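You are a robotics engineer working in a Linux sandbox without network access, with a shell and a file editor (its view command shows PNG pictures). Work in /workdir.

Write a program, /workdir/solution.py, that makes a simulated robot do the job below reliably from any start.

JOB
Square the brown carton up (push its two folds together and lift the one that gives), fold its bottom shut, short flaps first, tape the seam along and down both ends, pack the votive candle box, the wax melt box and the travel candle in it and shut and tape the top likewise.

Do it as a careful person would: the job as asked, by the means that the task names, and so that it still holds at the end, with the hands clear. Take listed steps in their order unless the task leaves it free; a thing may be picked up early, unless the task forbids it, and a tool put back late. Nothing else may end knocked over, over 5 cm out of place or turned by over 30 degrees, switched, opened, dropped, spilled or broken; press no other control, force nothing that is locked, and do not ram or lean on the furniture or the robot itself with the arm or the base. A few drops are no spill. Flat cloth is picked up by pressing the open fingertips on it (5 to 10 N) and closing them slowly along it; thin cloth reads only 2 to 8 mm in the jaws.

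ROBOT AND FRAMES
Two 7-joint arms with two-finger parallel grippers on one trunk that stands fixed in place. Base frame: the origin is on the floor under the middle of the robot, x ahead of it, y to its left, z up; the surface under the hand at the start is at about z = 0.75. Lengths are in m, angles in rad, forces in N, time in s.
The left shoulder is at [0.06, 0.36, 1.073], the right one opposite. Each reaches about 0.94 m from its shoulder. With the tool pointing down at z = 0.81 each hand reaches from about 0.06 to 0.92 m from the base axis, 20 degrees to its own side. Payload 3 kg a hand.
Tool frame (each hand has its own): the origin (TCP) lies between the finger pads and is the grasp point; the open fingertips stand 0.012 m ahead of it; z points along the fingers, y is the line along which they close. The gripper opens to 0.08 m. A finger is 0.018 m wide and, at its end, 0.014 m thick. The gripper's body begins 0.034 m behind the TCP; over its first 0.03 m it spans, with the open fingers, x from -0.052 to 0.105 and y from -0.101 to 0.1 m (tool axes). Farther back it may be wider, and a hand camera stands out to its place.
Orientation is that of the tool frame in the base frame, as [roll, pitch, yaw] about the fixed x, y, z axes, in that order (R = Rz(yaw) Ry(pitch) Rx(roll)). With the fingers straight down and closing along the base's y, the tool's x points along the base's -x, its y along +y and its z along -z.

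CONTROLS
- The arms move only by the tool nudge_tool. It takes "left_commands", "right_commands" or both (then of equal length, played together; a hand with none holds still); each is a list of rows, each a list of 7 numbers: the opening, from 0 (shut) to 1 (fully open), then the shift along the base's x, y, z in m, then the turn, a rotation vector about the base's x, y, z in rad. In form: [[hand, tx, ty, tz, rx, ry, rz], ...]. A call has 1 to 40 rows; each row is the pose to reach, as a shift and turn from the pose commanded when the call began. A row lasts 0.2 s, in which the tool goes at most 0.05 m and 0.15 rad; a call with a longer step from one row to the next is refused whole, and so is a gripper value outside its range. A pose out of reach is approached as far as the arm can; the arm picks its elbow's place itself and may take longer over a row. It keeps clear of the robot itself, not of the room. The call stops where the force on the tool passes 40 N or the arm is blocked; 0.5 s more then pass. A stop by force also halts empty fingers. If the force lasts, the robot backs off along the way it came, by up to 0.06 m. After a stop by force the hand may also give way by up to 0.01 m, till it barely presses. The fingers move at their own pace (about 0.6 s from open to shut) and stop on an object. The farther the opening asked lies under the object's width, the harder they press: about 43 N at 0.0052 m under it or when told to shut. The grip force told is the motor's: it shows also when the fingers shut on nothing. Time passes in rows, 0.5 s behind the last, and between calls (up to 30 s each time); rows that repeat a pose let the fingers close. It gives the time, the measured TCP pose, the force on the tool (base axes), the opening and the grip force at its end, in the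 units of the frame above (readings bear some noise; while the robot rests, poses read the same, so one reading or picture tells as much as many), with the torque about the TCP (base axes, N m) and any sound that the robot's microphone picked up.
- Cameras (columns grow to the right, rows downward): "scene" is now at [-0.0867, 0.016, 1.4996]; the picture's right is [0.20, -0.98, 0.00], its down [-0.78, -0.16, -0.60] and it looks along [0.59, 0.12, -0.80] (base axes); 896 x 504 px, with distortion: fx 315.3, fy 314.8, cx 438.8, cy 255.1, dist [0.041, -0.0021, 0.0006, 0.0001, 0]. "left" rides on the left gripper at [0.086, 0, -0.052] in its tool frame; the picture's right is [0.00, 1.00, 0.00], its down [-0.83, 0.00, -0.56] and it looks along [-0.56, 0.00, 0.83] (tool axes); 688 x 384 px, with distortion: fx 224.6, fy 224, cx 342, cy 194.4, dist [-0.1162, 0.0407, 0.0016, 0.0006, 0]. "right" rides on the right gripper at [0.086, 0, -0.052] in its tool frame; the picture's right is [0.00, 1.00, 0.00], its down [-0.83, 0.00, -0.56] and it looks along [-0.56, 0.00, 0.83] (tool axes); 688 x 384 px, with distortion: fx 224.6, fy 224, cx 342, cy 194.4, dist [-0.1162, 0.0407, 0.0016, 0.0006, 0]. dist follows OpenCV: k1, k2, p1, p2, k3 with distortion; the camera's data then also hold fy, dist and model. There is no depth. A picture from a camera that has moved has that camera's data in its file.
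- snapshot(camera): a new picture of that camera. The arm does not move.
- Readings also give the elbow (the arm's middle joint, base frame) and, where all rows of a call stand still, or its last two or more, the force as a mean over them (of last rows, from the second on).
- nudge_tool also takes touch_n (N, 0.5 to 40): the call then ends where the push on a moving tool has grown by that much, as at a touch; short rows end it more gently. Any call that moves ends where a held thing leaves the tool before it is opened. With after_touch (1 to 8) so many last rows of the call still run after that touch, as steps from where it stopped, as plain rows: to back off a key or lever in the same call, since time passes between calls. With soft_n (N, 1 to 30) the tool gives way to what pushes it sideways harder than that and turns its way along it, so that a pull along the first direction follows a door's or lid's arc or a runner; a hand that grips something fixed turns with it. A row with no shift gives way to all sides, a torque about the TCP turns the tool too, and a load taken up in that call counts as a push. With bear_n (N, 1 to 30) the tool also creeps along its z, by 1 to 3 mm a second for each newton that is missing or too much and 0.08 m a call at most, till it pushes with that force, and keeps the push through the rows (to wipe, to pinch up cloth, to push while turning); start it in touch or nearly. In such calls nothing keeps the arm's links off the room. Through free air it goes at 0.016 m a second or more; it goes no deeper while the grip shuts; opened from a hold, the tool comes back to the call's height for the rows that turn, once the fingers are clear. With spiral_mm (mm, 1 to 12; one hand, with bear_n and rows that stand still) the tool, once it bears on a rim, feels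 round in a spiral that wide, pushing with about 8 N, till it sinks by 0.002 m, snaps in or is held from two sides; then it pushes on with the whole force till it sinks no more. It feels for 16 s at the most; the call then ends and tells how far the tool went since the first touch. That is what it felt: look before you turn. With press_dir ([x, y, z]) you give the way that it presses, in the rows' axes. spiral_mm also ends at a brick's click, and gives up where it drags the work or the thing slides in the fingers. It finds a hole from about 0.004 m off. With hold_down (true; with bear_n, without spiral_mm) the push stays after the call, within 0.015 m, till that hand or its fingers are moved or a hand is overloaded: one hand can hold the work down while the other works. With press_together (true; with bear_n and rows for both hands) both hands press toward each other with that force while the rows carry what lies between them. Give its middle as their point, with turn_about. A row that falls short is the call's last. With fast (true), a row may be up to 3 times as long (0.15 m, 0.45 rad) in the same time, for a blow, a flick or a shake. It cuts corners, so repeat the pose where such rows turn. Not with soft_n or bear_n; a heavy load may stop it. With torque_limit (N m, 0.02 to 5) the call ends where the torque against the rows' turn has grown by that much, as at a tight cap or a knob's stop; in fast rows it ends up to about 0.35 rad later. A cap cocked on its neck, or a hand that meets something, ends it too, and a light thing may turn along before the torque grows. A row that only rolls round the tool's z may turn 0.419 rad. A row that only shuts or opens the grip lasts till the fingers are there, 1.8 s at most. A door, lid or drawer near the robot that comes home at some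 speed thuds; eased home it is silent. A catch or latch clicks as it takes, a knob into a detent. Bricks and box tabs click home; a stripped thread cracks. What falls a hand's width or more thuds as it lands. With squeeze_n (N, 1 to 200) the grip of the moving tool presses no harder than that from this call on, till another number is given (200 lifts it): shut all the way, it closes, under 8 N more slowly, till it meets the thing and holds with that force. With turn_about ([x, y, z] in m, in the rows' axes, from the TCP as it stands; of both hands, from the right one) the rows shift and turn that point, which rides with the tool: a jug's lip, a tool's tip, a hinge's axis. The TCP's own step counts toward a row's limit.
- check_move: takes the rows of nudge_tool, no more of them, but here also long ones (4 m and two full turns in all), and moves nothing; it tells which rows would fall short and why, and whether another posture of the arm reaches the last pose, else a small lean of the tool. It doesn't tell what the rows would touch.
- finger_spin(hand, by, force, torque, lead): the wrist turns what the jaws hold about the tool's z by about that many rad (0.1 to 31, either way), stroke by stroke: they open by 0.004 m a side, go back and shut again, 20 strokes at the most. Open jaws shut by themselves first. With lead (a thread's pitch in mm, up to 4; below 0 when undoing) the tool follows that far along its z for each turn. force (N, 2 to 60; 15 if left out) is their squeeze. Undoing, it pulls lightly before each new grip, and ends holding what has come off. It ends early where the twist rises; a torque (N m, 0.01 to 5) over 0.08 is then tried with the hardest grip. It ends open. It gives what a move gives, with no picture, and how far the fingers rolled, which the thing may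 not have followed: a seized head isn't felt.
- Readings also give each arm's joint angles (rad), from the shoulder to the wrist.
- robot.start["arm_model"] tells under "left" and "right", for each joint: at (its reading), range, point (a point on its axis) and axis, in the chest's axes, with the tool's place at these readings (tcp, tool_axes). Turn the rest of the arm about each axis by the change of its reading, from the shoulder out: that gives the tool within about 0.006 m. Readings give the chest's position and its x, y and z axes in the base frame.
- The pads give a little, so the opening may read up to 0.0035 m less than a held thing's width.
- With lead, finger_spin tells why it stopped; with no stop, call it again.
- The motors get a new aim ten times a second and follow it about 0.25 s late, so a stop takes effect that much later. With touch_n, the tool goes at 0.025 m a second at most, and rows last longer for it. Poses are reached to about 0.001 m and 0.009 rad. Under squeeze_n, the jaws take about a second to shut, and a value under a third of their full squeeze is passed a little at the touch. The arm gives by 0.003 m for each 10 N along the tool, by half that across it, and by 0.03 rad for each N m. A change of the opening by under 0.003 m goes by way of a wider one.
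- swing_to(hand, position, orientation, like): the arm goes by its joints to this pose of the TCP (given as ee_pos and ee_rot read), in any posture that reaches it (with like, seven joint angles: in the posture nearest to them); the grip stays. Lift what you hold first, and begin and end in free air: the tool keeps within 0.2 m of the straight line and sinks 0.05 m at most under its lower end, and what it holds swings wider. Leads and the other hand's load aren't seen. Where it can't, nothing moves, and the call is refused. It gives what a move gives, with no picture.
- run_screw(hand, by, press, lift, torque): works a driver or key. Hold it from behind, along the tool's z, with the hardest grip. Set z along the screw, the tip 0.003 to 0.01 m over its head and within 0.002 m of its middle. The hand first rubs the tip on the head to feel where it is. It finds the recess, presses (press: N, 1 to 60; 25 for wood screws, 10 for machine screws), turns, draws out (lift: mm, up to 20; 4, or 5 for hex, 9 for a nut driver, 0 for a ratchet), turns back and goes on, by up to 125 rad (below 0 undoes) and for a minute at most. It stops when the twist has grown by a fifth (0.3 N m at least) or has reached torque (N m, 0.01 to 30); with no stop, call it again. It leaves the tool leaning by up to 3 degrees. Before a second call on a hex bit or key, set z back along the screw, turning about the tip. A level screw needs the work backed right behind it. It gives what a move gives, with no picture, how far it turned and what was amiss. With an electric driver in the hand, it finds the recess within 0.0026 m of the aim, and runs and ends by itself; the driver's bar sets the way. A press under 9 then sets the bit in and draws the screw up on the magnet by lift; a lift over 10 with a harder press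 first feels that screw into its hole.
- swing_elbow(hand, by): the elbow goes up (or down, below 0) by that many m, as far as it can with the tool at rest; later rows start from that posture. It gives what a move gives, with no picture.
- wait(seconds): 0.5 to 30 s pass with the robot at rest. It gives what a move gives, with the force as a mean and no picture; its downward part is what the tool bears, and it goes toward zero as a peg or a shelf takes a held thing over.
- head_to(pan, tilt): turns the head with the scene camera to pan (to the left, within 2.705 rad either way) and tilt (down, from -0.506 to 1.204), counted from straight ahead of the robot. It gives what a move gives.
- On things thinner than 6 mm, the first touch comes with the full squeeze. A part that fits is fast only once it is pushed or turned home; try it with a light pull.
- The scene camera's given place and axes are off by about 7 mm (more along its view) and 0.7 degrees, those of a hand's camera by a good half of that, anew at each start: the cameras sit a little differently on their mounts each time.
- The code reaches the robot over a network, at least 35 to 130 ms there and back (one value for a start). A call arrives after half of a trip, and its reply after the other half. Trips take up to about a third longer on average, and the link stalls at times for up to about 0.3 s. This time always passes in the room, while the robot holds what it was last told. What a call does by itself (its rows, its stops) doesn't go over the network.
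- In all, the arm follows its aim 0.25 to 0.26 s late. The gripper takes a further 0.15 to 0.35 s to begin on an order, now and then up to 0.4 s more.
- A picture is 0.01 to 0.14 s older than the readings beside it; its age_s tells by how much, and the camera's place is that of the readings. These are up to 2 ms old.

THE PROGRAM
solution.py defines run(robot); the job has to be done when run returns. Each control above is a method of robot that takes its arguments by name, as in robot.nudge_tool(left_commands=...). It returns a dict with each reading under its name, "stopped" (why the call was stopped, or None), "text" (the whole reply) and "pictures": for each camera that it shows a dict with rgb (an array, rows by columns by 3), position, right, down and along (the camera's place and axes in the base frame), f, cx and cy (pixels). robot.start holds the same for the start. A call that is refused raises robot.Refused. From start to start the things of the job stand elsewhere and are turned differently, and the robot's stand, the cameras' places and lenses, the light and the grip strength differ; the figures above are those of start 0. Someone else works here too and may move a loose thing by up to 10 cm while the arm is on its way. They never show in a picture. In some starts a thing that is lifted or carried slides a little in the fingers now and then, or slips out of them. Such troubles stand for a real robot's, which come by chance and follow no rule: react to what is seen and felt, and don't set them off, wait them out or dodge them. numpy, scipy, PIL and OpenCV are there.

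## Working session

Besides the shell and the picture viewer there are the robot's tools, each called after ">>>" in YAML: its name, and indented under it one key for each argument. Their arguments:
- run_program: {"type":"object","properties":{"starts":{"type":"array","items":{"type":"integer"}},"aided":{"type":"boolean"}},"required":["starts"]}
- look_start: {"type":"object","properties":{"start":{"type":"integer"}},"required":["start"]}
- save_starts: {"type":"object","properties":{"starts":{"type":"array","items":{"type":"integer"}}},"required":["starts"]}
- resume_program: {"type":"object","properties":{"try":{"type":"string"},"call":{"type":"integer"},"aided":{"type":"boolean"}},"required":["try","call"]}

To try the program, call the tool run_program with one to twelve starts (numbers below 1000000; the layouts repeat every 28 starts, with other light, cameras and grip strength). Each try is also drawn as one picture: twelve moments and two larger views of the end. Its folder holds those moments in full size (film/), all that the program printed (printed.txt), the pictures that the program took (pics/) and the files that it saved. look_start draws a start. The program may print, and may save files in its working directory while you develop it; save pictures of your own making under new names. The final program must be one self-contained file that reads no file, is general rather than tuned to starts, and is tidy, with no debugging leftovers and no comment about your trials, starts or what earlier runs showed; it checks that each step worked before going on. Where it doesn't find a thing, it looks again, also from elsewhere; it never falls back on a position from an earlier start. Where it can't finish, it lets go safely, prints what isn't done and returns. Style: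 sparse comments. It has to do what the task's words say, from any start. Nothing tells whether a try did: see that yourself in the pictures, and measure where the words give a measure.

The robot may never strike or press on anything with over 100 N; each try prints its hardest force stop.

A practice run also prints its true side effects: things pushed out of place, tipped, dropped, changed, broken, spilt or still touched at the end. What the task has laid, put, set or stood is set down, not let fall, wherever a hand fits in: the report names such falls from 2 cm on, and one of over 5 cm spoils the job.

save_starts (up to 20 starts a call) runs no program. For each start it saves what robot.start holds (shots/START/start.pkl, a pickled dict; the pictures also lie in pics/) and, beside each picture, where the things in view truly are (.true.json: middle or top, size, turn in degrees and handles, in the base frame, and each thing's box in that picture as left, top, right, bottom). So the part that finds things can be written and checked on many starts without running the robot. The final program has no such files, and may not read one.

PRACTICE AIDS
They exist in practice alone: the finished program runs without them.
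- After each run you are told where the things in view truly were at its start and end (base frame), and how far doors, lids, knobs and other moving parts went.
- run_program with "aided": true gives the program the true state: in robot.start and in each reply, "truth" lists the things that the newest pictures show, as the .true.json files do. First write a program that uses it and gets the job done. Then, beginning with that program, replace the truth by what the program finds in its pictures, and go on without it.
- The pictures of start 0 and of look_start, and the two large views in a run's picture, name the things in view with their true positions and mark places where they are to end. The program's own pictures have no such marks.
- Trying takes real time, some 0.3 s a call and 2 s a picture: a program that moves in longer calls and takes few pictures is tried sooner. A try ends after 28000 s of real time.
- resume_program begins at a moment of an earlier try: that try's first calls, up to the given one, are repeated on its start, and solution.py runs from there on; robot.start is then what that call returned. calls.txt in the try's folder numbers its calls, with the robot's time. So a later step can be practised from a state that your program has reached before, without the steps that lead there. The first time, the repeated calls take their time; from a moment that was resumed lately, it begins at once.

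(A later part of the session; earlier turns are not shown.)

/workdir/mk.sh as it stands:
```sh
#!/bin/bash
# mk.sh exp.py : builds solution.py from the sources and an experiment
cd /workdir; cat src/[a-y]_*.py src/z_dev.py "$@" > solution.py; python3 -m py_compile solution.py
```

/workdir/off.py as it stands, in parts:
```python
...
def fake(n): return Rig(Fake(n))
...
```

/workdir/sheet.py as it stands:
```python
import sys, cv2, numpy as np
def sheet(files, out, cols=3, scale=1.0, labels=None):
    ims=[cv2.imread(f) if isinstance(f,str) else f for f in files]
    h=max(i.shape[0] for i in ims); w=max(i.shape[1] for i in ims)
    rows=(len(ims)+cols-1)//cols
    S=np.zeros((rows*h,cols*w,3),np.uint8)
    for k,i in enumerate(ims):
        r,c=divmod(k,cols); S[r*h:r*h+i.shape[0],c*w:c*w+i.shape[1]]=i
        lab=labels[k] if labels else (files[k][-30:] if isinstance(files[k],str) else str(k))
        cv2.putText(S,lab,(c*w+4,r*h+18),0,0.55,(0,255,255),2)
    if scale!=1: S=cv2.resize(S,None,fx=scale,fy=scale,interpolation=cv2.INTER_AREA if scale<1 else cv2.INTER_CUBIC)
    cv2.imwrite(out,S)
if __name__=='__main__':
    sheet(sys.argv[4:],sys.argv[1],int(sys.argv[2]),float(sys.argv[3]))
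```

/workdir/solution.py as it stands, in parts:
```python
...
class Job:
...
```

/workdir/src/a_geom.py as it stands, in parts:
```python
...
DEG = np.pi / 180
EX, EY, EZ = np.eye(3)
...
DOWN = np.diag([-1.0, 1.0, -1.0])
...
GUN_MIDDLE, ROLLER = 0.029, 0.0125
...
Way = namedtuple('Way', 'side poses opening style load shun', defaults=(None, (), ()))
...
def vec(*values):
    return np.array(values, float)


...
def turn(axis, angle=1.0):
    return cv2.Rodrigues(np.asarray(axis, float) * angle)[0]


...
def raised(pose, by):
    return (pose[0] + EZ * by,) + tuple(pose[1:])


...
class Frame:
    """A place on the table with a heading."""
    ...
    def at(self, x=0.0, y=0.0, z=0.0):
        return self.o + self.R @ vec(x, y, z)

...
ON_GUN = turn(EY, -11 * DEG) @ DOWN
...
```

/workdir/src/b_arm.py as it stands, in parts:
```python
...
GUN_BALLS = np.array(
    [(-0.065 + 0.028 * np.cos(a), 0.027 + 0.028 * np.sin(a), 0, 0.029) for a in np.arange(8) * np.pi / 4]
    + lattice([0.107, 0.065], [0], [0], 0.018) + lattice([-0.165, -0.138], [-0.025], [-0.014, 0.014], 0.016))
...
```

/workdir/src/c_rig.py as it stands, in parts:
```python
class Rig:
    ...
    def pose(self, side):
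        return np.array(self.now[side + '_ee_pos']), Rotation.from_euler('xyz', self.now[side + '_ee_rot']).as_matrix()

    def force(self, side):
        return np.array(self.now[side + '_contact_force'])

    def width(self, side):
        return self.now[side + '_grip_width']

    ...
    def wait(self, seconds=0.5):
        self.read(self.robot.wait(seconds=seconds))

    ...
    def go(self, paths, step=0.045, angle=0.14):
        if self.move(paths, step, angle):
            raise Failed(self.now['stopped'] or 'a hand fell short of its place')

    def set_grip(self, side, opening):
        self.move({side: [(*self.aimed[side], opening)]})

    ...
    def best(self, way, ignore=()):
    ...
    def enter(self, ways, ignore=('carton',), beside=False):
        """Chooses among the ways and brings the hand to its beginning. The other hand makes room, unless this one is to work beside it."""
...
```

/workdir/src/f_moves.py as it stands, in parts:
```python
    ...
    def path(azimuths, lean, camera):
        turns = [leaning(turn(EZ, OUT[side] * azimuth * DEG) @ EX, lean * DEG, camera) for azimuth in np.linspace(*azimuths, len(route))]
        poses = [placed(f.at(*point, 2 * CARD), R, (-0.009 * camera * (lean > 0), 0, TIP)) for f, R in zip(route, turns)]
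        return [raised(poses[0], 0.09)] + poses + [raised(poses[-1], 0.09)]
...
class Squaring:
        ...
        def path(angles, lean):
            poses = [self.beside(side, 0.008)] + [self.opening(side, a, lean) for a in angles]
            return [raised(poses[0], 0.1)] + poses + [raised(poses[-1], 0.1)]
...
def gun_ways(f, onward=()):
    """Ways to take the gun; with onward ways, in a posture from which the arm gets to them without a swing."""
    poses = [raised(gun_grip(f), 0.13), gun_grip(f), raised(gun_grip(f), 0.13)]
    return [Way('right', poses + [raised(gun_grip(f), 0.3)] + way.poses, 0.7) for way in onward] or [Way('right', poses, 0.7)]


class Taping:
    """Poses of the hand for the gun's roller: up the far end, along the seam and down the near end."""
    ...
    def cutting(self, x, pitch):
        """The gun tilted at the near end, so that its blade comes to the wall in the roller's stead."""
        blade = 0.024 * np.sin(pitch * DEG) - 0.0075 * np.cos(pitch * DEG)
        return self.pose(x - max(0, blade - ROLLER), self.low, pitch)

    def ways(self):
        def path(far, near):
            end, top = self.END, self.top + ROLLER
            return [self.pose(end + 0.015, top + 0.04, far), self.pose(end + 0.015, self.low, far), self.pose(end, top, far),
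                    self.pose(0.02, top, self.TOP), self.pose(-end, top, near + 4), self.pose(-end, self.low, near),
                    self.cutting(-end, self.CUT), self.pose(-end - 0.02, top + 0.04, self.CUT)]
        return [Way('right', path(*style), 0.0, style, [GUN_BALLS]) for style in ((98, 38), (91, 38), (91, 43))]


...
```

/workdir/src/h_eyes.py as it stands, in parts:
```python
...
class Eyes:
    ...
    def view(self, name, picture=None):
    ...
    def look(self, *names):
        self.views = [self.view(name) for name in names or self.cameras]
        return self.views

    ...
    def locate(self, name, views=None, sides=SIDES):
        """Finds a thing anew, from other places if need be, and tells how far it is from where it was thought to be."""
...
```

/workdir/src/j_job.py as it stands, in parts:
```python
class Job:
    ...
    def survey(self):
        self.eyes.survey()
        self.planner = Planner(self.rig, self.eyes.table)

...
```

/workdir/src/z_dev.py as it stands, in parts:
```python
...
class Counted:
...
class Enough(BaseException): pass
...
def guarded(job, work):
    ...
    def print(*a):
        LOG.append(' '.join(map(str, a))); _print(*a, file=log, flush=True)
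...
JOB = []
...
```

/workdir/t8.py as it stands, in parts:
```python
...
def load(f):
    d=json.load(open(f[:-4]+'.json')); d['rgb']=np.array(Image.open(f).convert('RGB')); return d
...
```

```bash
cd /workdir && cat src/g_site.py; cat off.py dryall.sh; sed -n 1,200p dry.py
```

```text
STANDING = np.array([(0.105 * np.cos(a), 0.105 * np.sin(a), TABLE + z, 0.028) for a in np.arange(20) * np.pi / 10 for z in (0.03, 0.1)]
                    + lattice(both(0.04), both(0.04), [TABLE + 0.03], 0.04))
LYING = np.array(lattice(np.linspace(-0.1085, 0.1085, 12), np.linspace(-0.16, 0.16, 17), [TABLE + 0.005], 0.01))


def swept(ways):
    return np.vstack([hand_balls(way.poses, finger_balls(way.opening), *way.load) for way in ways])


def thinned(balls):
    balls = balls[balls[:, 2] - balls[:, 3] < TABLE + 0.28]
    balls = balls[np.argsort(balls[:, 2] - balls[:, 3])]
    return balls[np.unique(np.round(balls / [0.02, 0.02, 0.03, 0.01]), axis=0, return_index=True)[1]]


def carried(balls, frames):
    """Balls given about HOME, moved to each of the frames."""
    return np.vstack([np.column_stack([f.o + HOME.local(balls[:, :3]) @ f.R.T, balls[:, 3]]) for f in frames])


def gaps_at(balls, frames, blocks):
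    """The clearance of balls given about HOME, if it is under 0.01, at each of the frames."""
    origins, turns, gaps = np.array([f.o for f in frames]), np.array([f.R.T for f in frames]), np.full(len(frames), 0.01)
    for block in blocks:
        low = balls[balls[:, 2] - balls[:, 3] - TABLE < block.middle[2] + block.half[2] + 0.01]
        near = block.distance(origins + EZ * block.middle[2]) < np.hypot(*low[:, :2].T).max(initial=0) + 0.07
        at = origins[near, None] + HOME.local(low[:, :3]) @ turns[near]
        gaps[near] = np.minimum(gaps[near], (block.distance(at) - low[:, 3]).min(1, initial=1))
    return gaps


def route_through(*frames):
    route = [frames[0]]
    for a, b in zip(frames, frames[1:]):
        n = int(max(np.linalg.norm(b.o - a.o) / 0.015, abs(wrap(b.yaw - a.yaw)) / 0.08)) + 1
        route += [a.toward(b, (k + 1) / n) for k in range(n)]
    return route


def strokes_of(route):
    count = int(abs(wrap(route[-1].yaw - route[0].yaw)) / (50 * DEG)) + 1
    cuts = np.linspace(0, len(route) - 1, count + 1).round().astype(int)
    return [route[a:b + 1] for a, b in zip(cuts, cuts[1:])]


def hands_apart(*poses):
    a, b = (hand_balls([pose]) for pose in poses)
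    return (np.linalg.norm(a[:, None, :3] - b[:, :3], axis=-1) - a[:, 3:] - b[:, 3]).min()


class Planner:
    """Finds places for the carton where both arms can work on it, and tells which goods are in the way there."""

    def __init__(self, rig, table):
        self.rig, self.table = rig, table
        self.ignore = ('carton', *GOODS)

    def fixed(self):
        return [block for name, blocks in self.rig.room.items() if name not in self.ignore for block in blocks]

    def inside(self, point):
        return self.table.local(point)[..., 0]

    def hindering(self, balls):
        return [name for name in GOODS if clearance(balls, self.rig.room.get(name, [])) < 0.003]

    def crowding(self, cloud, frames, moved=()):
        """The cost, at each frame, of what the balls of a cloud would meet."""
        costs = 40 * np.maximum(0, 0.003 - gaps_at(cloud, frames, self.fixed()))
        return costs + sum(0.25 * (gaps_at(cloud, frames, self.rig.room.get(name, [])) < 0.003) for name in GOODS if name not in moved)

    def cheapest(self, frames, costs, moves_at, ignore=None):
        """Tries frames in the order of their cost; gives the best one and the ways that were chosen for its moves."""
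        spots, best = np.array([[*f.o[:2] / 0.035, f.yaw / (9 * DEG)] for f in frames]), (np.inf, None, None)
        for tried in range(40):
            k = np.argmin(costs)
            if costs[k] > min(best[0] - 0.1, 9):
                break
            worst, chosen, moves = 0.8, [], moves_at(frames[k])
            for ways in moves or []:
                mark, way = self.rig.choose(ways, ignore or self.ignore)
                worst, chosen = min(worst, mark), chosen + [way]
                if worst < 0.05 or costs[k] + 2.5 * (0.8 - worst) > best[0]:
                    break
            else:
                if moves:
                    best = costs[k] + 2.5 * (0.8 - worst), frames[k], chosen
            note_site(frames[k], costs[k], worst, chosen, self.rig)  # DEV
            costs += (np.clip(0.8 - worst, 0.1, 1) if moves else 0.5) * np.exp(-((spots - spots[k]) ** 2).sum(1))
            costs[k] = np.inf
        if best[1] is None:
            raise Unreachable('there is no room on the table')
        return best[1:]

    def work_site(self):
        places = grid(HOME, (0.36, 0.68), (-0.44, 0.3), 0.015)
        places = places[(self.inside(places) > 0.08) & (self.inside(places) < 0.33)]
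        places = places[np.hypot(places[:, 0], np.abs(places[:, 1]) + 0.3) < 0.92]
        frames = [Frame(x, y, yaw * DEG) for x, y, _ in places for yaw in np.interp(y, [-0.35, -0.1], [20, 3]) + np.array([-6, 0, 6])]
        costs = np.array([0.25 * (((f.o[0] - 0.5) / 0.1) ** 2 + (np.clip(f.o[1] - 0.04, -0.2, 1) / 0.15) ** 2)
                          + 10 * max(0, 0.125 - self.inside(f.o)) for f in frames]) + np.tile([0.05, 0, 0.05], len(places))
        moves = closing_moves(HOME) + [Tipping('side', HOME, HOME).ways(side) for side in SIDES]
        cloud = thinned(np.vstack([swept([ways[1 if ways[0].load else 0] for ways in moves]), STANDING]))
        site, chosen = self.cheapest(frames, costs + self.crowding(cloud, frames), closing_moves)
        return site, np.vstack([swept(chosen), carried(STANDING, [site])])

    def turning_site(self, site, moved):
        frames = [site] + [Frame(x, y, site.yaw + yaw * DEG) for x, y, _ in grid(site, both(0.1), both(0.08), 0.02) for yaw in (-10, 0, 10)]
        frames = [f for f in frames if f is site or self.inside(f.o) > 0.085]
        costs = np.array([0.7 * (f is not site) + 3 * np.linalg.norm(f.o - vec(0.5, site.o[1], TABLE)) + abs(f.yaw - site.yaw) * 0.3 for f in frames])
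        cloud = thinned(np.vstack([swept([Tipping('side', HOME, HOME).ways(side)[0] for side in SIDES]), STANDING]))
        f, chosen = self.cheapest(frames, costs + self.crowding(cloud, frames, moved), lambda f: turning_moves(site, f))
        return f, np.vstack([swept(chosen), carried(STANDING, [f, f.toward(site, 0.5)])])

    def drag_route(self, start, end):
        """The shortest route with one bend along which the flat carton meets nothing that has to stay."""
        rim, fixed = LYING[(np.abs(LYING[:, :2]) > [0.1, 0.155]).any(1)], self.fixed()
        least = min(0.004, clearance(carried(rim, [start]), fixed) - 0.002)
        middle = start.toward(end, 0.5)
        bends = [Frame(*p[:2], start.toward(end, share).yaw) for p in grid(middle, both(0.12), both(0.12), 0.02) for share in (0.5, 0.15, 0.85)]
        bends = [bend for bend, gap in zip(bends, gaps_at(rim, bends, fixed)) if gap > least and self.inside(bend.o) > 0.08]
        for bend in sorted(bends, key=lambda b: np.linalg.norm(b.o - middle.o) + 0.03 * abs(wrap(b.yaw - middle.yaw)))[:80]:
            route = route_through(start, bend, end)
            if gaps_at(rim, route, fixed).min() > least:
                return route

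    def drag_hands(self, stroke, ignore):
        """Ways for both hands to press on opposite ends of the flat carton, with their mark."""
        points = [sign * vec(x, y) for x, y in ((0, 0.14), (0.08, 0.135), (-0.08, 0.135), (0.1, 0.09), (-0.1, 0.09)) for sign in (1, -1)]
        across = stroke[len(stroke) // 2].R[1, :2]
        best = -9.0, []
        for point in sorted(points, key=lambda p: -across @ unit(p))[:4]:
            (a, left), (b, right) = (self.rig.choose(drag_ways(stroke, side, point * OUT[side]), ignore, 0.6) for side in SIDES)
            mark = min(a, b, min(hands_apart(p, q) for p, q in zip(left.poses, right.poses)) / 0.03)
            best = (mark, [left, right]) if mark > best[0] or not best[1] else best
            if mark > 0.6:
                break
        return best

    def squaring_site(self, flat, site, moved):
        def moves_at(f):
            squaring = Squaring(f)
            moves = [squaring.ways(side) for side in SIDES] + [Tipping('tube', squaring.tube(), site).ways(side) for side in SIDES]
            if f is flat:
                return moves
            route = self.drag_route(flat, f)
            return route and moves + [[way] for stroke in strokes_of(route) for way in self.drag_hands(stroke, self.ignore)[1]]

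        places = grid(site, both(0.12), both(0.15), 0.015)
        frames = [flat] + [Frame(x, y, yaw * DEG) for x, y, _ in places for yaw in range(-32, 25, 8)]
        frames = [f for f in frames if self.inside(f.o) > 0.08 and self.inside(f.at(0, FOLD)) > -0.04 and abs(wrap(f.yaw)) < 0.7]
        costs = np.array([0.3 * (f is not flat) + np.linalg.norm(f.o - flat.o) + 0.1 * abs(wrap(f.yaw - flat.yaw)) + 0.6 * wrap(f.yaw) ** 2
                          + 2 * np.linalg.norm(f.at(0, 0.03) - site.o) + 6 * max(0, 0.13 - self.inside(f.o)) for f in frames])
        squaring = Squaring(HOME)
        clasps = [way._replace(poses=way.poses[:6]) for side in SIDES for way in Tipping('tube', squaring.tube(), squaring.tube()).ways(side)[:1]]
        cloud = thinned(np.vstack([swept(squaring.ways('left')[:1] + squaring.ways('right') + clasps), LYING]))
        f, chosen = self.cheapest(frames, costs + self.crowding(cloud, frames, moved), moves_at)
        if f is flat:
            return f, swept(chosen)
        return f, np.vstack([swept(chosen), carried(LYING, self.drag_route(flat, f)[1:])])

    def parking(self, name, start, site, needed, height):
        """A free place for one of the goods, out of the balls that the work needs, from where it can be packed."""
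        others = [block for key, blocks in self.rig.room.items() if key != name for block in blocks]
        needed = thinned(needed[needed[:, 2] - needed[:, 3] < TABLE + 0.055])
        places = grid(self.table, (0.05, 0.6), (-1.1, -0.135), 0.02)
        places = places[(np.hypot(places[:, 0] - 0.06, np.abs(places[:, 1]) - 0.36) < 0.76) & (np.linalg.norm(places - start.o, axis=1) < 0.6)]
        turns = {round(wrap(yaw - start.yaw, np.pi), 2) for yaw in (start.yaw, self.table.yaw, self.table.yaw + np.pi / 2)}
        frames = [Frame(*p[:2], start.yaw + by) for p in places for by in (turns if 'box' in name else [0])]
        own = np.array(lattice(np.linspace(-1, 1, 3) * (GOODS[name][1][0] - 0.045) / 2, [0], [TABLE + 0.02], 0.038))
        frames = [f for f, gap in zip(frames, gaps_at(own, frames, others)) if gap > 0.004 and clearance(needed, blocks_of(name, f)) > 0.012]
        if not frames:
            raise Failed(f'there is no free place for the {name}')
        goods = Carrying(name, self.table)
        hand = thinned(hand_balls([goods.grip(HOME)], finger_balls(1.0)))
        costs = np.array([np.linalg.norm(f.o - start.o) + np.linalg.norm(f.o - site.o) + 0.05 * abs(f.yaw - start.yaw) for f in frames])
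        costs += np.minimum(0.5, 30 * (0.01 - gaps_at(hand, frames, others))) * ('box' in name)
        return self.cheapest(frames, costs, lambda f: [goods.packing_ways(f, site), goods.moving_ways(start, f, height)], (name, 'carton'))[0]
import pickle, glob, json, sys, time
src = ''.join(open(f).read() for f in sorted(glob.glob('/workdir/src/[a-y]_*.py'))) + open('/workdir/src/z_dev.py').read()
exec(src)
class Fake:
    def __init__(s, n):
        s.start = pickle.load(open(f'/workdir/shots/{n}/start.pkl', 'rb'))
def fake(n): return Rig(Fake(n))
def ck(t, step): return restore(open(f'/workdir/runs/{t}/ck_{step}.pkl' if t != 'dry' else f'/workdir/v/ck_{step}.pkl', 'rb').read(), type('R', (), {'start': pickle.load(open('/workdir/shots/0/start.pkl', 'rb'))})())
def closest(rig, ql, qr, n=4):
    (a, ra), (b, rb) = rig.body(rig.standing('left'), ql), rig.body(rig.standing('right'), qr)
    D = np.linalg.norm(a[:, None] - b, axis=-1) - ra[:, None] - rb
    name = lambda i: f'link{i}' if i < len(LINKS) else f'hand{i - len(LINKS)}'
    return [(name(i), name(j), round(D[i, j], 3)) for i, j in zip(*np.unravel_index(np.argsort(D.ravel())[:n], D.shape))]
#!/bin/bash
cd /workdir; printf '%s\n' "$@" | OMP_NUM_THREADS=1 xargs -P2 -I{} sh -c 'python3 dry.py {} > v/dry_{}.txt 2>&1'
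for n in "$@"; do grep -v "plan site\|square flat" v/dry_$n.txt | cut -c1-170 | tr -s ' '; done
"""The whole job on the kinematic stand-in, with vision and forces stubbed: finds planning faults."""
import off, sim, io, contextlib, os
from sim import *
from t4 import scene
G = vars(off)
def dry(n):
    rig, table, flat, at = scene(n); job = Job(rig.robot); job.rig = rig; rig.robot = K = Kin(rig); job.eyes = eyes = Eyes(rig)
    at['tape gun'] = at['tape gun'].moved(0.007); rig.room['tape gun'] = blocks_of('tape gun', at['tape gun'])
    eyes.table, eyes.at = table, at; eyes.note_carton(Sight('flat', flat))
    eyes.survey = lambda: eyes.look_at(Frame(min(flat.o[0], 0.6), np.clip(flat.o[1], -0.3, 0.15), 0))
    eyes.look = lambda *a: []
    eyes.locate = lambda *a, **k: 0.0
    eyes.check_carton = lambda *a: None
    eyes.gun_in_hand = lambda: np.zeros(4)
    eyes.view = lambda side: type('V', (), {'shows': lambda s, c, p: np.ones(len(p))})()
    def see_carton(guesses, misses=0):
        rig.room['carton'] = [carton_block(g) for g in guesses]; eyes.look_at(guesses[0].frame); eyes.note_carton(guesses[0], [0, *np.multiply(guesses[0].flaps, DEG)] * (guesses[0].stance != 'flat'))
    eyes.see_carton = see_carton
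    exec(open('stubs.py').read(), G, locals())
    times = []
    def checkpoint(job, name): K.log.append(f' {name}:'); print('==', name); times.append((name, time.time()))
    def note_end(job):
        import traceback; print('  FAILED', *[f'{f.name}:{f.lineno}' for f in traceback.extract_tb(sys.exc_info()[2])][1:])
        if not os.path.exists(f'/workdir/v/ck_{n}.pkl'):
            fr = G['_freeze'](job, {})
            for o in (fr['rig'], fr['eyes']): [o.pop(k) for k, v in list(o.items()) if callable(v)]
            pickle.dump((0, fr), open(f'/workdir/v/ck_{n}.pkl', 'wb'))
    if os.path.exists(f'/workdir/v/ck_{n}.pkl'): os.remove(f'/workdir/v/ck_{n}.pkl')
    G.update(checkpoint=checkpoint, note_end=note_end); out = io.StringIO()
    with contextlib.redirect_stdout(out): job.work()
    for l in out.getvalue().split('\n'):
        if l.startswith('=='): name = l[3:]
        if l.startswith(('  ', 'site', 'flat', 'park', 'Trouble')) and 'share' not in l: print(f'   {name}', l[:150])
    print('   undone', job.undone(), 'swings', ''.join(K.log).count('S'), [(a[0], round(b[1] - a[1])) for a, b in zip(times, times[1:]) if b[1] - a[1] > 25])
    return job
if __name__ == '__main__':
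    for n in map(int, sys.argv[1:]):
        t = time.time(); print('layout', n, flush=True); dry(n); print(f'   {time.time() - t:.0f}s', flush=True)
```

```bash
cd /workdir && cat > t9.py <<'P'
import off, sys
from off import *
G = vars(off)
BASE = GUN_BALLS.copy(); BASE[:, :3] = GUN_BALLS[:, :3] @ ON_GUN.T   # gun frame
def setgrip(lean, flip):
    G['ON_GUN'] = R = turn(EY, -lean * DEG) @ turn(EZ, flip) @ DOWN
    G['GUN_BALLS'] = B = BASE.copy(); B[:, :3] = BASE[:, :3] @ R
def way(m, far, near):
    end, top = m.END, m.top + ROLLER
    return Way('right', [m.pose(end + 0.015, top + 0.04, far), m.pose(end + 0.015, m.low, far), m.pose(end, top, far),
        m.pose(0.02, top, m.TOP), m.pose(-end, top, near + 4), m.pose(-end, m.low, near), m.cutting(-end, m.CUT), m.pose(-end - 0.02, top + 0.04, m.CUT)], 0.0, None, [G['GUN_BALLS']])
if __name__ == '__main__':
    rig = fake(9); gun = Frame(0.43, -0.23, 0.09)
    for lean, flip in ((0, 0), (20, 0), (35, 0), (25, np.pi), (37, np.pi), (0, np.pi)):
        setgrip(lean, flip); print('lean', lean, 'flip', round(flip))
        for f in (Frame(0.5, 0.09, 0.03), Frame(0.43, 0.05, 0.03), Frame(0.48, -0.2, 0.2)):
            o = []
            for rim in (0.167, 0.098):
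                for far in (91, 105, 120):
                    w = way(Taping(f, rim), far, 38); m = rig.best(w)[0][0]; k = 'LAKHSN'[rig.marks[:6, 0].argmin()] if m > -9 else '-'
                    c = rig.best(gun_ways(gun, [w])[0])[0][0]
                    o.append(f'{max(m, -.9):4.1f}{k}/{max(c, -.9):4.1f}')
            print('  ', f, *o)
P
python t9.py
```

```text
lean 0 flip 0
   (0.5000, 0.0900, 1.7)  1.1L/ 1.0  1.1L/ 1.0  1.0L/ 1.0  1.1L/ 1.0  1.1L/ 1.0  1.1L/ 1.0
   (0.4300, 0.0500, 1.7)  0.4L/ 0.2  0.3L/ 0.3  0.3L/ 0.3  0.6L/ 0.4  0.6L/ 0.5  0.5L/ 0.6
   (0.4800, -0.2000, 11.5)  0.5L/ 0.2  0.4L/ 0.2  0.3L/ 0.2  0.6L/ 0.2  0.7L/ 0.2  0.4L/ 0.3
lean 20 flip 0
   (0.5000, 0.0900, 1.7)  0.2L/ 0.1  0.2L/ 0.1  0.2L/ 0.1 -0.1L/-0.1 -0.1L/-0.1 -0.1L/-0.1
   (0.4300, 0.0500, 1.7) -0.7L/-0.7 -0.7L/-0.7 -0.7L/-0.7 -0.7L/-0.7 -0.7L/-0.7 -0.7L/-0.7
   (0.4800, -0.2000, 11.5) -0.8L/-0.8 -0.7L/-0.8 -0.8L/-0.8 -0.7L/-0.7 -0.7L/-0.7 -0.7L/-0.7
lean 35 flip 0
   (0.5000, 0.0900, 1.7)  0.3L/ 0.2  0.3L/ 0.2 -0.9-/-0.9 -0.8L/-0.9 -0.8L/-0.9 -0.8L/-0.9
   (0.4300, 0.0500, 1.7)  0.2L/ 0.4  0.4L/ 0.4  0.2L/ 0.3 -0.9L/-0.9 -0.9L/-0.9 -0.7L/-0.9
   (0.4800, -0.2000, 11.5) -0.9L/-0.9 -0.9L/-0.9 -0.9L/-0.9 -0.9L/-0.9 -0.9L/-0.9 -0.9L/-0.9
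lean 25 flip 3
   (0.5000, 0.0900, 1.7) -0.2L/-0.9 -0.2L/-0.9 -0.2L/-0.6 -0.9S/-0.9 -0.8L/-0.9 -0.8L/-0.9
   (0.4300, 0.0500, 1.7) -0.7L/-0.9 -0.7L/-0.9 -0.7L/-0.9 -0.9L/-0.9 -0.9L/-0.9 -0.9L/-0.9
   (0.4800, -0.2000, 11.5) -0.9L/-0.9 -0.9L/-0.9 -0.9L/-0.9 -0.9L/-0.9 -0.9L/-0.9 -0.9L/-0.9
lean 37 flip 3
   (0.5000, 0.0900, 1.7)  0.4L/-0.9  0.4L/-0.9 -0.9-/-0.9 -0.6L/-0.9 -0.7L/-0.9 -0.9L/-0.9
   (0.4300, 0.0500, 1.7)  0.5L/-0.9  0.3L/-0.9  0.3L/-0.9 -0.5L/-0.9 -0.5S/-0.9 -0.5L/-0.9
   (0.4800, -0.2000, 11.5) -0.9S/-0.9 -0.9S/-0.9 -0.9S/-0.9 -0.9L/-0.9 -0.9S/-0.9 -0.9L/-0.9
lean 0 flip 3
   (0.5000, 0.0900, 1.7)  0.7L/ 0.5  0.6N/ 0.2  0.6N/ 0.3 -0.4L/-0.4  0.2L/-0.4 -0.1L/-0.4
   (0.4300, 0.0500, 1.7) -0.1L/-0.1 -0.2L/-0.1 -0.1L/-0.2 -0.9L/-0.9 -0.9L/-0.9 -0.2L/-0.9
   (0.4800, -0.2000, 11.5) -0.2L/-0.2 -0.2L/-0.2 -0.2L/-0.2 -0.3L/-0.3 -0.3L/-0.3 -0.3L/-0.3
```

```bash
cd /workdir && grep -n -A22 'def gun_in_hand' runs/057_start9/solution.py; grep -n -B1 -A14 'def aim_gun' runs/057_start9/solution.py; grep -n 'held' runs/057_start9/solution.py | cut -c1-200; grep -n -A3 'def gun_grip' runs/057_start9/solution.py
```

```text
1569:    def gun_in_hand(self):
1570-        """Where the hand holds the gun and how far that has pivoted, as the hand's camera sees it; None if it does not."""
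1571-        view, tool = self.view('right', load=False), self.rig.pose('right')
1572-        fit = max((Fit([view], [held_gun_model(tool, pivot * DEG)], [HOME], reaches=(24, 12, 6, 4)) for pivot in (0, 7, -6, -11)),
1573-                  key=lambda fit: fit.count)
1574-        print('  held', fit.values[:3] * 1000, fit.values[3:] / DEG, fit.count, round(fit.agree, 2))  # DEV
1575-        return fit.values[:4] if fit.count > 50 and fit.agree > 0.7 else None
1576-
1577-
1578-class Job:
1579-    def __init__(self, robot):
1580-        self.rig = Rig(robot)
1581-        self.eyes = Eyes(self.rig)
1582-        self.planner = self.site = self.turning = self.needed = self.gun_home = self.gripped = None
1583-        self.creased, self.cut, self.taped, self.packed = set(), set(), set(), set()
1584-        self.outcomes, self.failures, self.held = [], Counter(), np.zeros(4)
1585-
1586-    def work(self):
1587-        for _ in range(120):
1588-            step = self.next_step()
1589-            if not step:
1590-                return
1591-            checkpoint(self, step.__name__)  # DEV
1915-
1916:    def aim_gun(self, folding):
1917-        """Brings the gun behind the carton, allowing for how it has slid in the hand."""
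1918-        for _ in range(3):
1919-            moves = Taping(folding.f, folding.rim, self.held)
1920-            way, seen = self.rig.enter(moves.ways(), beside=True), self.eyes.gun_in_hand()
1921-            if not self.rig.holds('right'):
1922-                raise Failed('the tape gun slipped out')
1923-            if seen is None or self.gripped is None:
1924-                return moves, way.style
1925-            held = (seen - self.gripped) * (1, 0, 1, 1)
1926-            change, self.held = np.abs((held - self.held) * (1, 1, 1, 0.17)).max(), held
1927-            if change < 0.004:
1928-                return moves, way.style
1929-        raise Failed('the tape gun keeps sliding in the hand')
1930-
761:    """The red handle and hub of the tape gun lying on its side, from the place where it is held."""
801:def held_gun_model(tool, pivot):
1158:    def __init__(self, f, rim, held=(0, 0, 0, 0)):
1159:        self.f, self.top, self.held = f, rim + CARD / 2, held
1164:        return self.f.at(x, 0, z) + G @ (vec(-0.1675, 0.031, 0) + self.held[:3]), G @ turn(EY, self.held[3]) @ DOWN
1572:        fit = max((Fit([view], [held_gun_model(tool, pivot * DEG)], [HOME], reaches=(24, 12, 6, 4)) for pivot in (0, 7, -6, -11)),
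1574:        print('  held', fit.values[:3] * 1000, fit.values[3:] / DEG, fit.count, round(fit.agree, 2))  # DEV
1584:        self.outcomes, self.failures, self.held = [], Counter(), np.zeros(4)
1837:            state(rig, 'held')  # DEV
1858:        state(rig, 'seam held')  # DEV
1887:                    self.gripped, self.held, self.gun_home = eyes.gun_in_hand(), np.zeros(4), self.gun_home or eyes.at['tape gun']
1901:        grips = [gun_grip(home.moved(self.held[0])) for home in homes]
1910:        rig.go({'right': [gun_grip(home.moved(self.held[0] - 0.005)), raised(put, 0.13)]}, step=0.03)
1919:            moves = Taping(folding.f, folding.rim, self.held)
1925:            held = (seen - self.gripped) * (1, 0, 1, 1)
1926:            change, self.held = np.abs((held - self.held) * (1, 1, 1, 0.17)).max(), held
1144:def gun_grip(f):
1145-    return f.at(0, 0, GUN_MIDDLE), f.R @ DOWN
1146-
1147-
```

```bash
cd /workdir && cat > exp/d.py <<'P'
def run(robot):
    job = Job(Counted(robot)); JOB[:] = [job]
    def work():
        rig, eyes = job.rig, job.eyes
        job.survey()
        def S(tag, s=2):
            rig.wait(s); print(tag, 'F', rig.force('right').round(1), 'T', (np.array(rig.now['right_torque']) @ rig.pose('right')[1]).round(2), f'w {rig.width("right") * 1000:.1f}', rig.now['right_grip_force'], rig.heard.count('rip'))
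        def grip(x, lean=0):
            for _ in range(2):
                g = eyes.at['tape gun']
                take = g.at(x, 0, GUN_MIDDLE), g.R @ turn(EY, -lean * DEG) @ DOWN
                rig.enter([Way('right', [raised(take, 0.13), take], 0.7)], ('tape gun',))
                eyes.locate('tape gun', eyes.look('right', 'scene'), ('right',))
            g = eyes.at['tape gun']
            take = g.at(x, 0, GUN_MIDDLE), g.R @ turn(EY, -lean * DEG) @ DOWN
            back = take[0] - g.x * 0.004, take[1]
            rig.go({'right': [raised(back, 0.035), back]}, step=0.015); rig.go({'right': [take]}, step=0.004)
            rig.set_grip('right', 0); eyes.view('right'); S(f'--- x {x} lean {lean}')
            rig.go({'right': [raised(take, 0.01)]}, step=0.003)
            rig.go({'right': [raised(take, 0.07)]}, step=0.015); S('lifted', 1); eyes.view('right'); S('later', 6); eyes.view('right')
            return take, back
        def put(take, back):
            rig.go({'right': [raised(take, 0.05)]}, step=0.02); rig.go({'right': [raised(take, 0.001)]}, step=0.005)
            rig.set_grip('right', 0.7); rig.go({'right': [back, raised(back, 0.13)]}, step=0.03)
        for x, lean in ((0.001, 0), (-0.004, 0), (-0.009, 0), (-0.005, -8)):
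            put(*grip(x, lean))
        for x in (-0.005, 0.001):
            take, back = grip(x)
            f = eyes.at['tape gun']
            def pose(z, pitch=42):
                G = f.R @ turn(EY, pitch * DEG) @ turn(EX, np.pi / 2)
                return f.at(0.16, 0.06, z + ROLLER) + G @ vec(x - 0.1675, 0.031, 0), G @ DOWN
            rig.go({'right': [raised(take, 0.2), pose(0.08), pose(0.012)]}, 0.022, 0.08); S('over'); eyes.view('right')
            for z in (4, 0, -3, -6, -9, -12, -16):
                rig.go({'right': [pose(z / 1000)]}, 0.003); S(f'z {z}', 1)
            rig.go({'right': [pose(0.012)]}, 0.005); S('off'); eyes.view('right')
            rig.go({'right': [pose(0.08), raised(take, 0.2)]}, 0.022, 0.08)
            put(take, back)
    guarded(job, work)
P
./mk.sh exp/d.py
```

```text
(no output)
```

>>> run_program:
  starts: [9]

```text
start 9: the program ran to its end; ended at 281 s after 173 calls; force stops 0; side effects: none; picture: runs/061_start9/film.png
truly, at the start (base frame, m): brown carton middle [0.44, 0.16, 0.752], turned -90.0 degrees; votive candle box middle [0.43, 0.395, 0.77], turned 58.0 degrees; brown carton inside top [0.398, 0.16, 0.823], turned -90.0 degrees; wax melt box middle [0.338, 0.453, 0.764], turned 93.0 degrees; travel candle middle [0.626, 0.402, 0.77], turned 110.0 degrees; brown carton back wall middle [0.44, 0.02, 0.761], turned to 178.0 degrees (shut 90.0, open 0.0); brown carton back top flap middle [0.524, 0.02, 0.761], turned to 0.0 degrees (shut 90.0, open 0.0); brown carton front top flap middle [0.524, 0.16, 0.752], turned to 0.0 degrees (shut 90.0, open 0.0); brown carton left wall middle [0.44, 0.19, 0.758], turned to 2.0 degrees (shut 90.0, open 0.0); brown carton left top flap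 middle [0.52, 0.19, 0.758], turned to 0.0 degrees (shut 90.0, open 0.0); brown carton back bottom flap middle [0.356, 0.02, 0.761], turned to 0.0 degrees (shut 90.0, open 0.0); brown carton front bottom flap middle [0.356, 0.16, 0.752], turned to 0.0 degrees (shut 90.0, open 0.0); brown carton left bottom flap middle [0.36, 0.19, 0.758], turned to 0.0 degrees (shut 90.0, open 0.0); carton leaflet middle [0.769, 0.09, 0.883], turned -90.0 degrees; red tape gun middle [0.459, -0.213, 0.779], turned 5.0 degrees
truly, at the end (base frame, m): brown carton middle [0.44, 0.16, 0.752], turned -90.0 degrees; votive candle box middle [0.43, 0.395, 0.77], turned 58.0 degrees; brown carton inside top [0.398, 0.16, 0.823], turned -90.0 degrees; wax melt box middle [0.338, 0.453, 0.764], turned 93.0 degrees; travel candle middle [0.626, 0.402, 0.77], turned 110.0 degrees; red tape gun middle [0.466, -0.215, 0.779], turned 7.0 degrees; advent candle middle [0.45, -0.465, 0.808], turned 90.0 degrees; advent candle middle [0.395, -0.465, 0.808], turned 90.0 degrees; advent candle middle [0.505, -0.465, 0.808], turned 90.0 degrees; candle block middle [0.45, -0.465, 0.765], turned -90.0 degrees; brown carton right wall middle [0.44, -0.01, 0.754], turned to 2.0 degrees (shut 90.0, open 0.0); brown carton right bottom flap middle [0.36, -0.01, 0.754], turned to -0.0 degrees (shut 90.0, open 0.0); brown carton right top flap middle [0.52, -0.01, 0.754], turned to -0.0 degrees (shut 90.0, open 0.0); brown carton back wall middle [0.44, 0.02, 0.761], turned to 178.0 degrees (shut 90.0, open 0.0); brown carton back bottom flap middle [0.356, 0.02, 0.761], turned to 0.0 degrees (shut 90.0, open 0.0); brown carton back top flap middle [0.524, 0.02, 0.761], turned to 0.0 degrees (shut 90.0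, open 0.0)
truly, parts that move: brown carton back wall turns from 90 (shut) to 0 (open) degrees: 178 at the start, 178 to 178 on the way, 178 at the end; brown carton back top flap turns from 90 (shut) to 0 (open) degrees: 0 at the start, 0 to 0 on the way, 0 at the end; brown carton front top flap turns from 90 (shut) to 0 (open) degrees: 0 at the start, 0 to 0 on the way, 0 at the end; brown carton left wall turns from 90 (shut) to 0 (open) degrees: 2 at the start, 2 to 2 on the way, 2 at the end; brown carton left top flap turns from 90 (shut) to 0 (open) degrees: 0 at the start, 0 to 0 on the way, 0 at the end; brown carton back bottom flap turns from 90 (shut) to 0 (open) degrees: 0 at the start, 0 to 0 on the way, 0 at the end; brown carton front bottom flap turns from 90 (shut) to 0 (open) degrees: 0 at the start, 0 to 0 on the way, 0 at the end; brown carton left bottom flap turns from 90 (shut) to 0 (open) degrees: 0 at the start, 0 to 0 on the way, 0 at the end
  AUDIT 167 right limit 0.28 agility 0.30 ['clutter -0.002']
  AUDIT 177 right limit 0.68 agility 0.49 ['clutter -0.009']
  AUDIT 180 right limit 0.69 agility 0.50 ['clutter -0.012']
  AUDIT 183 right limit 0.69 agility 0.50 ['clutter -0.014']
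  AUDIT 185 right limit 0.70 agility 0.50 ['clutter -0.016']
  AUDIT 187 right limit 0.70 agility 0.50 ['clutter -0.019']
  AUDIT 190 right limit 0.70 agility 0.50 ['clutter -0.020']
  AUDIT 192 right limit 0.71 agility 0.50 ['clutter -0.023']
UNDONE squaring the carton up, shutting and taping the bottom, packing the votive candle box, packing the wax melt box, packing the travel candle, shutting and taping the top
```

```bash
cd /workdir && grep -v SEE runs/061_start9/log.txt | cut -c1-130
```

```text
table (0.2530, 0.5950, 0.0) leaflets [(0.6760, 0.0910, 0.0), (0.6520, -0.6850, 0.0)] clutter [(0.32, -0.91, 0.59, -0.55), (0.36, -
mounts [-2  1  7  1 -3  1] [ 0  2  0 -7 -7 -4] [-1 -4  1 -1  9  7]
--- x 0.001 lean 0 F [ 0.8  0.2 -0.5] T [-0.03  0.12 -0.01] w 22.0 20.4 0
lifted F [ 0.3 -0.7 -3.8] T [ 0.09  0.24 -0.01] w 22.0 19.9 0
later F [-0.1  0.3 -4.6] T [ 0.09  0.19 -0.04] w 22.0 20.6 0
--- x -0.004 lean 0 F [0.3 1.1 0.6] T [0.01 0.21 0.03] w 22.2 19.9 0
lifted F [-0.7  0.2 -4.9] T [ 0.07  0.2  -0.01] w 22.2 19.9 0
later F [ 0.7 -1.3 -4.5] T [0.11 0.23 0.01] w 22.2 20.3 0
--- x -0.009 lean 0 F [-0.5  0.8  1.7] T [-0.11 -0.05  0.1 ] w 21.8 20.6 0
lifted F [ 0.1 -0.2 -4.4] T [ 0.12  0.24 -0.  ] w 21.8 19.7 0
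later F [-0.1  0.  -4.5] T [0.1  0.24 0.03] w 21.8 20.3 0
--- x -0.005 lean -8 F [-0.2 -0.8  0.3] T [-0.06  0.21  0.03] w 22.3 19.7 0
lifted F [ 0.2 -0.8 -4.4] T [ 0.11  0.24 -0.02] w 22.3 20.0 0
later F [-0.5 -0.3 -3.8] T [ 0.1   0.24 -0.04] w 22.3 19.6 0
--- x -0.005 lean 0 F [0.1 0.4 0.6] T [-0.01  0.21  0.07] w 21.9 19.8 0
lifted F [ 0.   0.  -4.4] T [ 0.12  0.21 -0.01] w 21.9 19.9 0
later F [ 0.6  0.2 -3.8] T [0.1  0.21 0.  ] w 21.9 19.8 0
  AUDIT 167 right limit 0.28 agility 0.30 ['clutter -0.002']
over F [-0.7  0.1 -4.7] T [ 0.06 -0.09  0.21] w 21.9 20.3 0
  AUDIT 177 right limit 0.68 agility 0.49 ['clutter -0.009']
z 4 F [ 0.  -0.1 -4. ] T [ 0.05 -0.03  0.25] w 21.9 19.8 0
  AUDIT 180 right limit 0.69 agility 0.50 ['clutter -0.012']
z 0 F [ 0.6  0.1 -2.7] T [ 0.03 -0.03  0.15] w 21.9 20.2 0
  AUDIT 183 right limit 0.69 agility 0.50 ['clutter -0.014']
z -3 F [-0.6 -0.5  1. ] T [-0.09  0.08 -0.21] w 21.9 19.8 0
  AUDIT 185 right limit 0.70 agility 0.50 ['clutter -0.016']
z -6 F [-0.3 -1.2  3.6] T [-0.15  0.13 -0.46] w 21.9 20.1 0
  AUDIT 187 right limit 0.70 agility 0.50 ['clutter -0.019']
z -9 F [ 0.  -0.9  5.1] T [-0.2   0.21 -0.59] w 22.0 20.3 0
  AUDIT 190 right limit 0.70 agility 0.50 ['clutter -0.020']
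z -12 F [-1.3  0.   4. ] T [-0.19  0.23 -0.62] w 22.7 20.1 0
  AUDIT 192 right limit 0.71 agility 0.50 ['clutter -0.023']
z -16 F [-1.  -0.3  4.8] T [-0.17  0.24 -0.68] w 23.1 20.3 0
  AUDIT 195 right limit 0.68 agility 0.49 ['clutter -0.020']
off F [-0.2 -0.7 -4.9] T [ 0.06 -0.05  0.18] w 21.9 20.2 0
--- x 0.001 lean 0 F [ 0.5 -0.1 -0.4] T [-0.    0.21  0.02] w 22.0 19.9 0
lifted F [ 0.  -0.1 -4. ] T [ 0.08  0.2  -0.03] w 22.0 19.5 0
later F [-0.5  0.1 -4.2] T [ 0.06  0.28 -0.01] w 22.0 20.3 0
  AUDIT 235 right limit 0.30 agility 0.30 ['clutter -0.005']
over F [-0.4  0.5 -3.8] T [ 0.   -0.03  0.22] w 22.0 20.7 0
  AUDIT 245 right limit 0.70 agility 0.49 ['clutter -0.012']
z 4 F [-0.8  0.6 -4.8] T [ 0.05 -0.04  0.22] w 22.0 19.6 0
  AUDIT 248 right limit 0.71 agility 0.50 ['clutter -0.014']
z 0 F [-0.6 -0.2  1.2] T [-0.06  0.09 -0.31] w 22.0 19.9 0
  AUDIT 250 right limit 0.71 agility 0.50 ['clutter -0.017']
z -3 F [-0.9  0.4  3.7] T [-0.05  0.05 -0.58] w 22.1 19.7 0
  AUDIT 252 right limit 0.72 agility 0.50 ['clutter -0.019']
z -6 F [-1.3  0.   4.2] T [-0.06  0.08 -0.63] w 22.6 20.4 0
  AUDIT 255 right limit 0.72 agility 0.50 ['clutter -0.020']
z -9 F [-1.  -0.6  5. ] T [-0.1   0.14 -0.67] w 23.0 19.6 0
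  AUDIT 257 right limit 0.73 agility 0.50 ['clutter -0.022']
z -12 F [-0.6  0.6  4.7] T [-0.05  0.09 -0.67] w 23.1 20.1 0
  AUDIT 260 right limit 0.73 agility 0.50 ['clutter -0.024']
z -16 F [-0.7 -0.7  4.7] T [-0.09  0.1  -0.78] w 23.8 20.2 0
  AUDIT 262 right limit 0.70 agility 0.49 ['clutter -0.022']
off F [-0.3 -0.3 -4.5] T [ 0.02 -0.04  0.18] w 22.1 20.2 0
== 0end call 173 t 281
```

```bash
cd /workdir && grep -n snapshot runs/061_start9/calls.txt | wc -l; python - <<'P'
import glob,json,numpy as np,cv2
fs=sorted(glob.glob('/workdir/runs/061_start9/pics/*_right.png'))
keep=[]
for f in fs:
    j=json.load(open(f[:-3]+'json'))
    im=cv2.imread(f).astype(float)
    red=(im[...,2]>2.2*im[...,1]+3)&(im[...,2]>2.2*im[...,0])
    w=[int(red[r].sum()) for r in (20,100,180,260)]
    if w[2]>45 or w[0]>90 : keep.append(f); print(f[-13:], np.round(j['position'],3), w)
import sys; sys.path.insert(0,'/workdir')
from sheet import sheet
sheet(keep,'/workdir/v/a.png',6,0.38,[f[-13:] for f in keep])
P
```

```text
49
009_right.png [ 0.348 -0.243  0.961] [34, 16, 133, 7]
012_right.png [ 0.347 -0.243  0.96 ] [35, 15, 136, 21]
018_right.png [ 0.348 -0.242  0.83 ] [157, 138, 114, 86]
024_right.png [ 0.349 -0.242  0.901] [202, 196, 168, 141]
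027_right.png [ 0.349 -0.242  0.901] [242, 228, 183, 143]
034_right.png [ 0.343 -0.243  0.96 ] [34, 14, 120, 48]
037_right.png [ 0.344 -0.243  0.96 ] [34, 14, 124, 41]
043_right.png [ 0.344 -0.242  0.831] [152, 134, 110, 83]
049_right.png [ 0.344 -0.242  0.9  ] [222, 209, 233, 136]
052_right.png [ 0.344 -0.242  0.9  ] [209, 218, 221, 139]
059_right.png [ 0.34  -0.244  0.961] [35, 16, 119, 48]
062_right.png [ 0.34  -0.245  0.961] [34, 15, 118, 48]
068_right.png [ 0.339 -0.244  0.83 ] [158, 136, 113, 85]
074_right.png [ 0.34  -0.245  0.9  ] [201, 194, 212, 248]
077_right.png [ 0.34  -0.245  0.9  ] [184, 194, 205, 248]
084_right.png [ 0.353 -0.243  0.973] [0, 25, 61, 77]
087_right.png [ 0.355 -0.244  0.973] [0, 26, 71, 77]
092_right.png [ 0.354 -0.243  0.842] [116, 95, 89, 75]
098_right.png [ 0.355 -0.244  0.912] [165, 197, 153, 118]
101_right.png [ 0.355 -0.245  0.912] [144, 197, 154, 117]
108_right.png [ 0.347 -0.244  0.96 ] [34, 14, 132, 39]
111_right.png [ 0.346 -0.246  0.96 ] [35, 14, 137, 45]
116_right.png [ 0.346 -0.246  0.831] [152, 134, 111, 83]
122_right.png [ 0.345 -0.245  0.901] [256, 227, 161, 130]
125_right.png [ 0.345 -0.245  0.901] [230, 209, 164, 132]
129_right.png [ 0.424 -0.23   0.971] [97, 93, 125, 159]
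148_right.png [ 0.425 -0.229  0.97 ] [176, 155, 142, 196]
156_right.png [ 0.352 -0.246  0.961] [34, 16, 95, 21]
159_right.png [ 0.351 -0.246  0.961] [34, 14, 100, 23]
164_right.png [ 0.352 -0.246  0.83 ] [155, 136, 113, 86]
170_right.png [ 0.352 -0.246  0.9  ] [241, 202, 155, 125]
172_right.png [ 0.352 -0.246  0.9  ] [191, 174, 130, 126]
176_right.png [ 0.428 -0.229  0.966] [178, 138, 105, 91]
194_right.png [ 0.429 -0.228  0.967] [154, 130, 100, 89]
```

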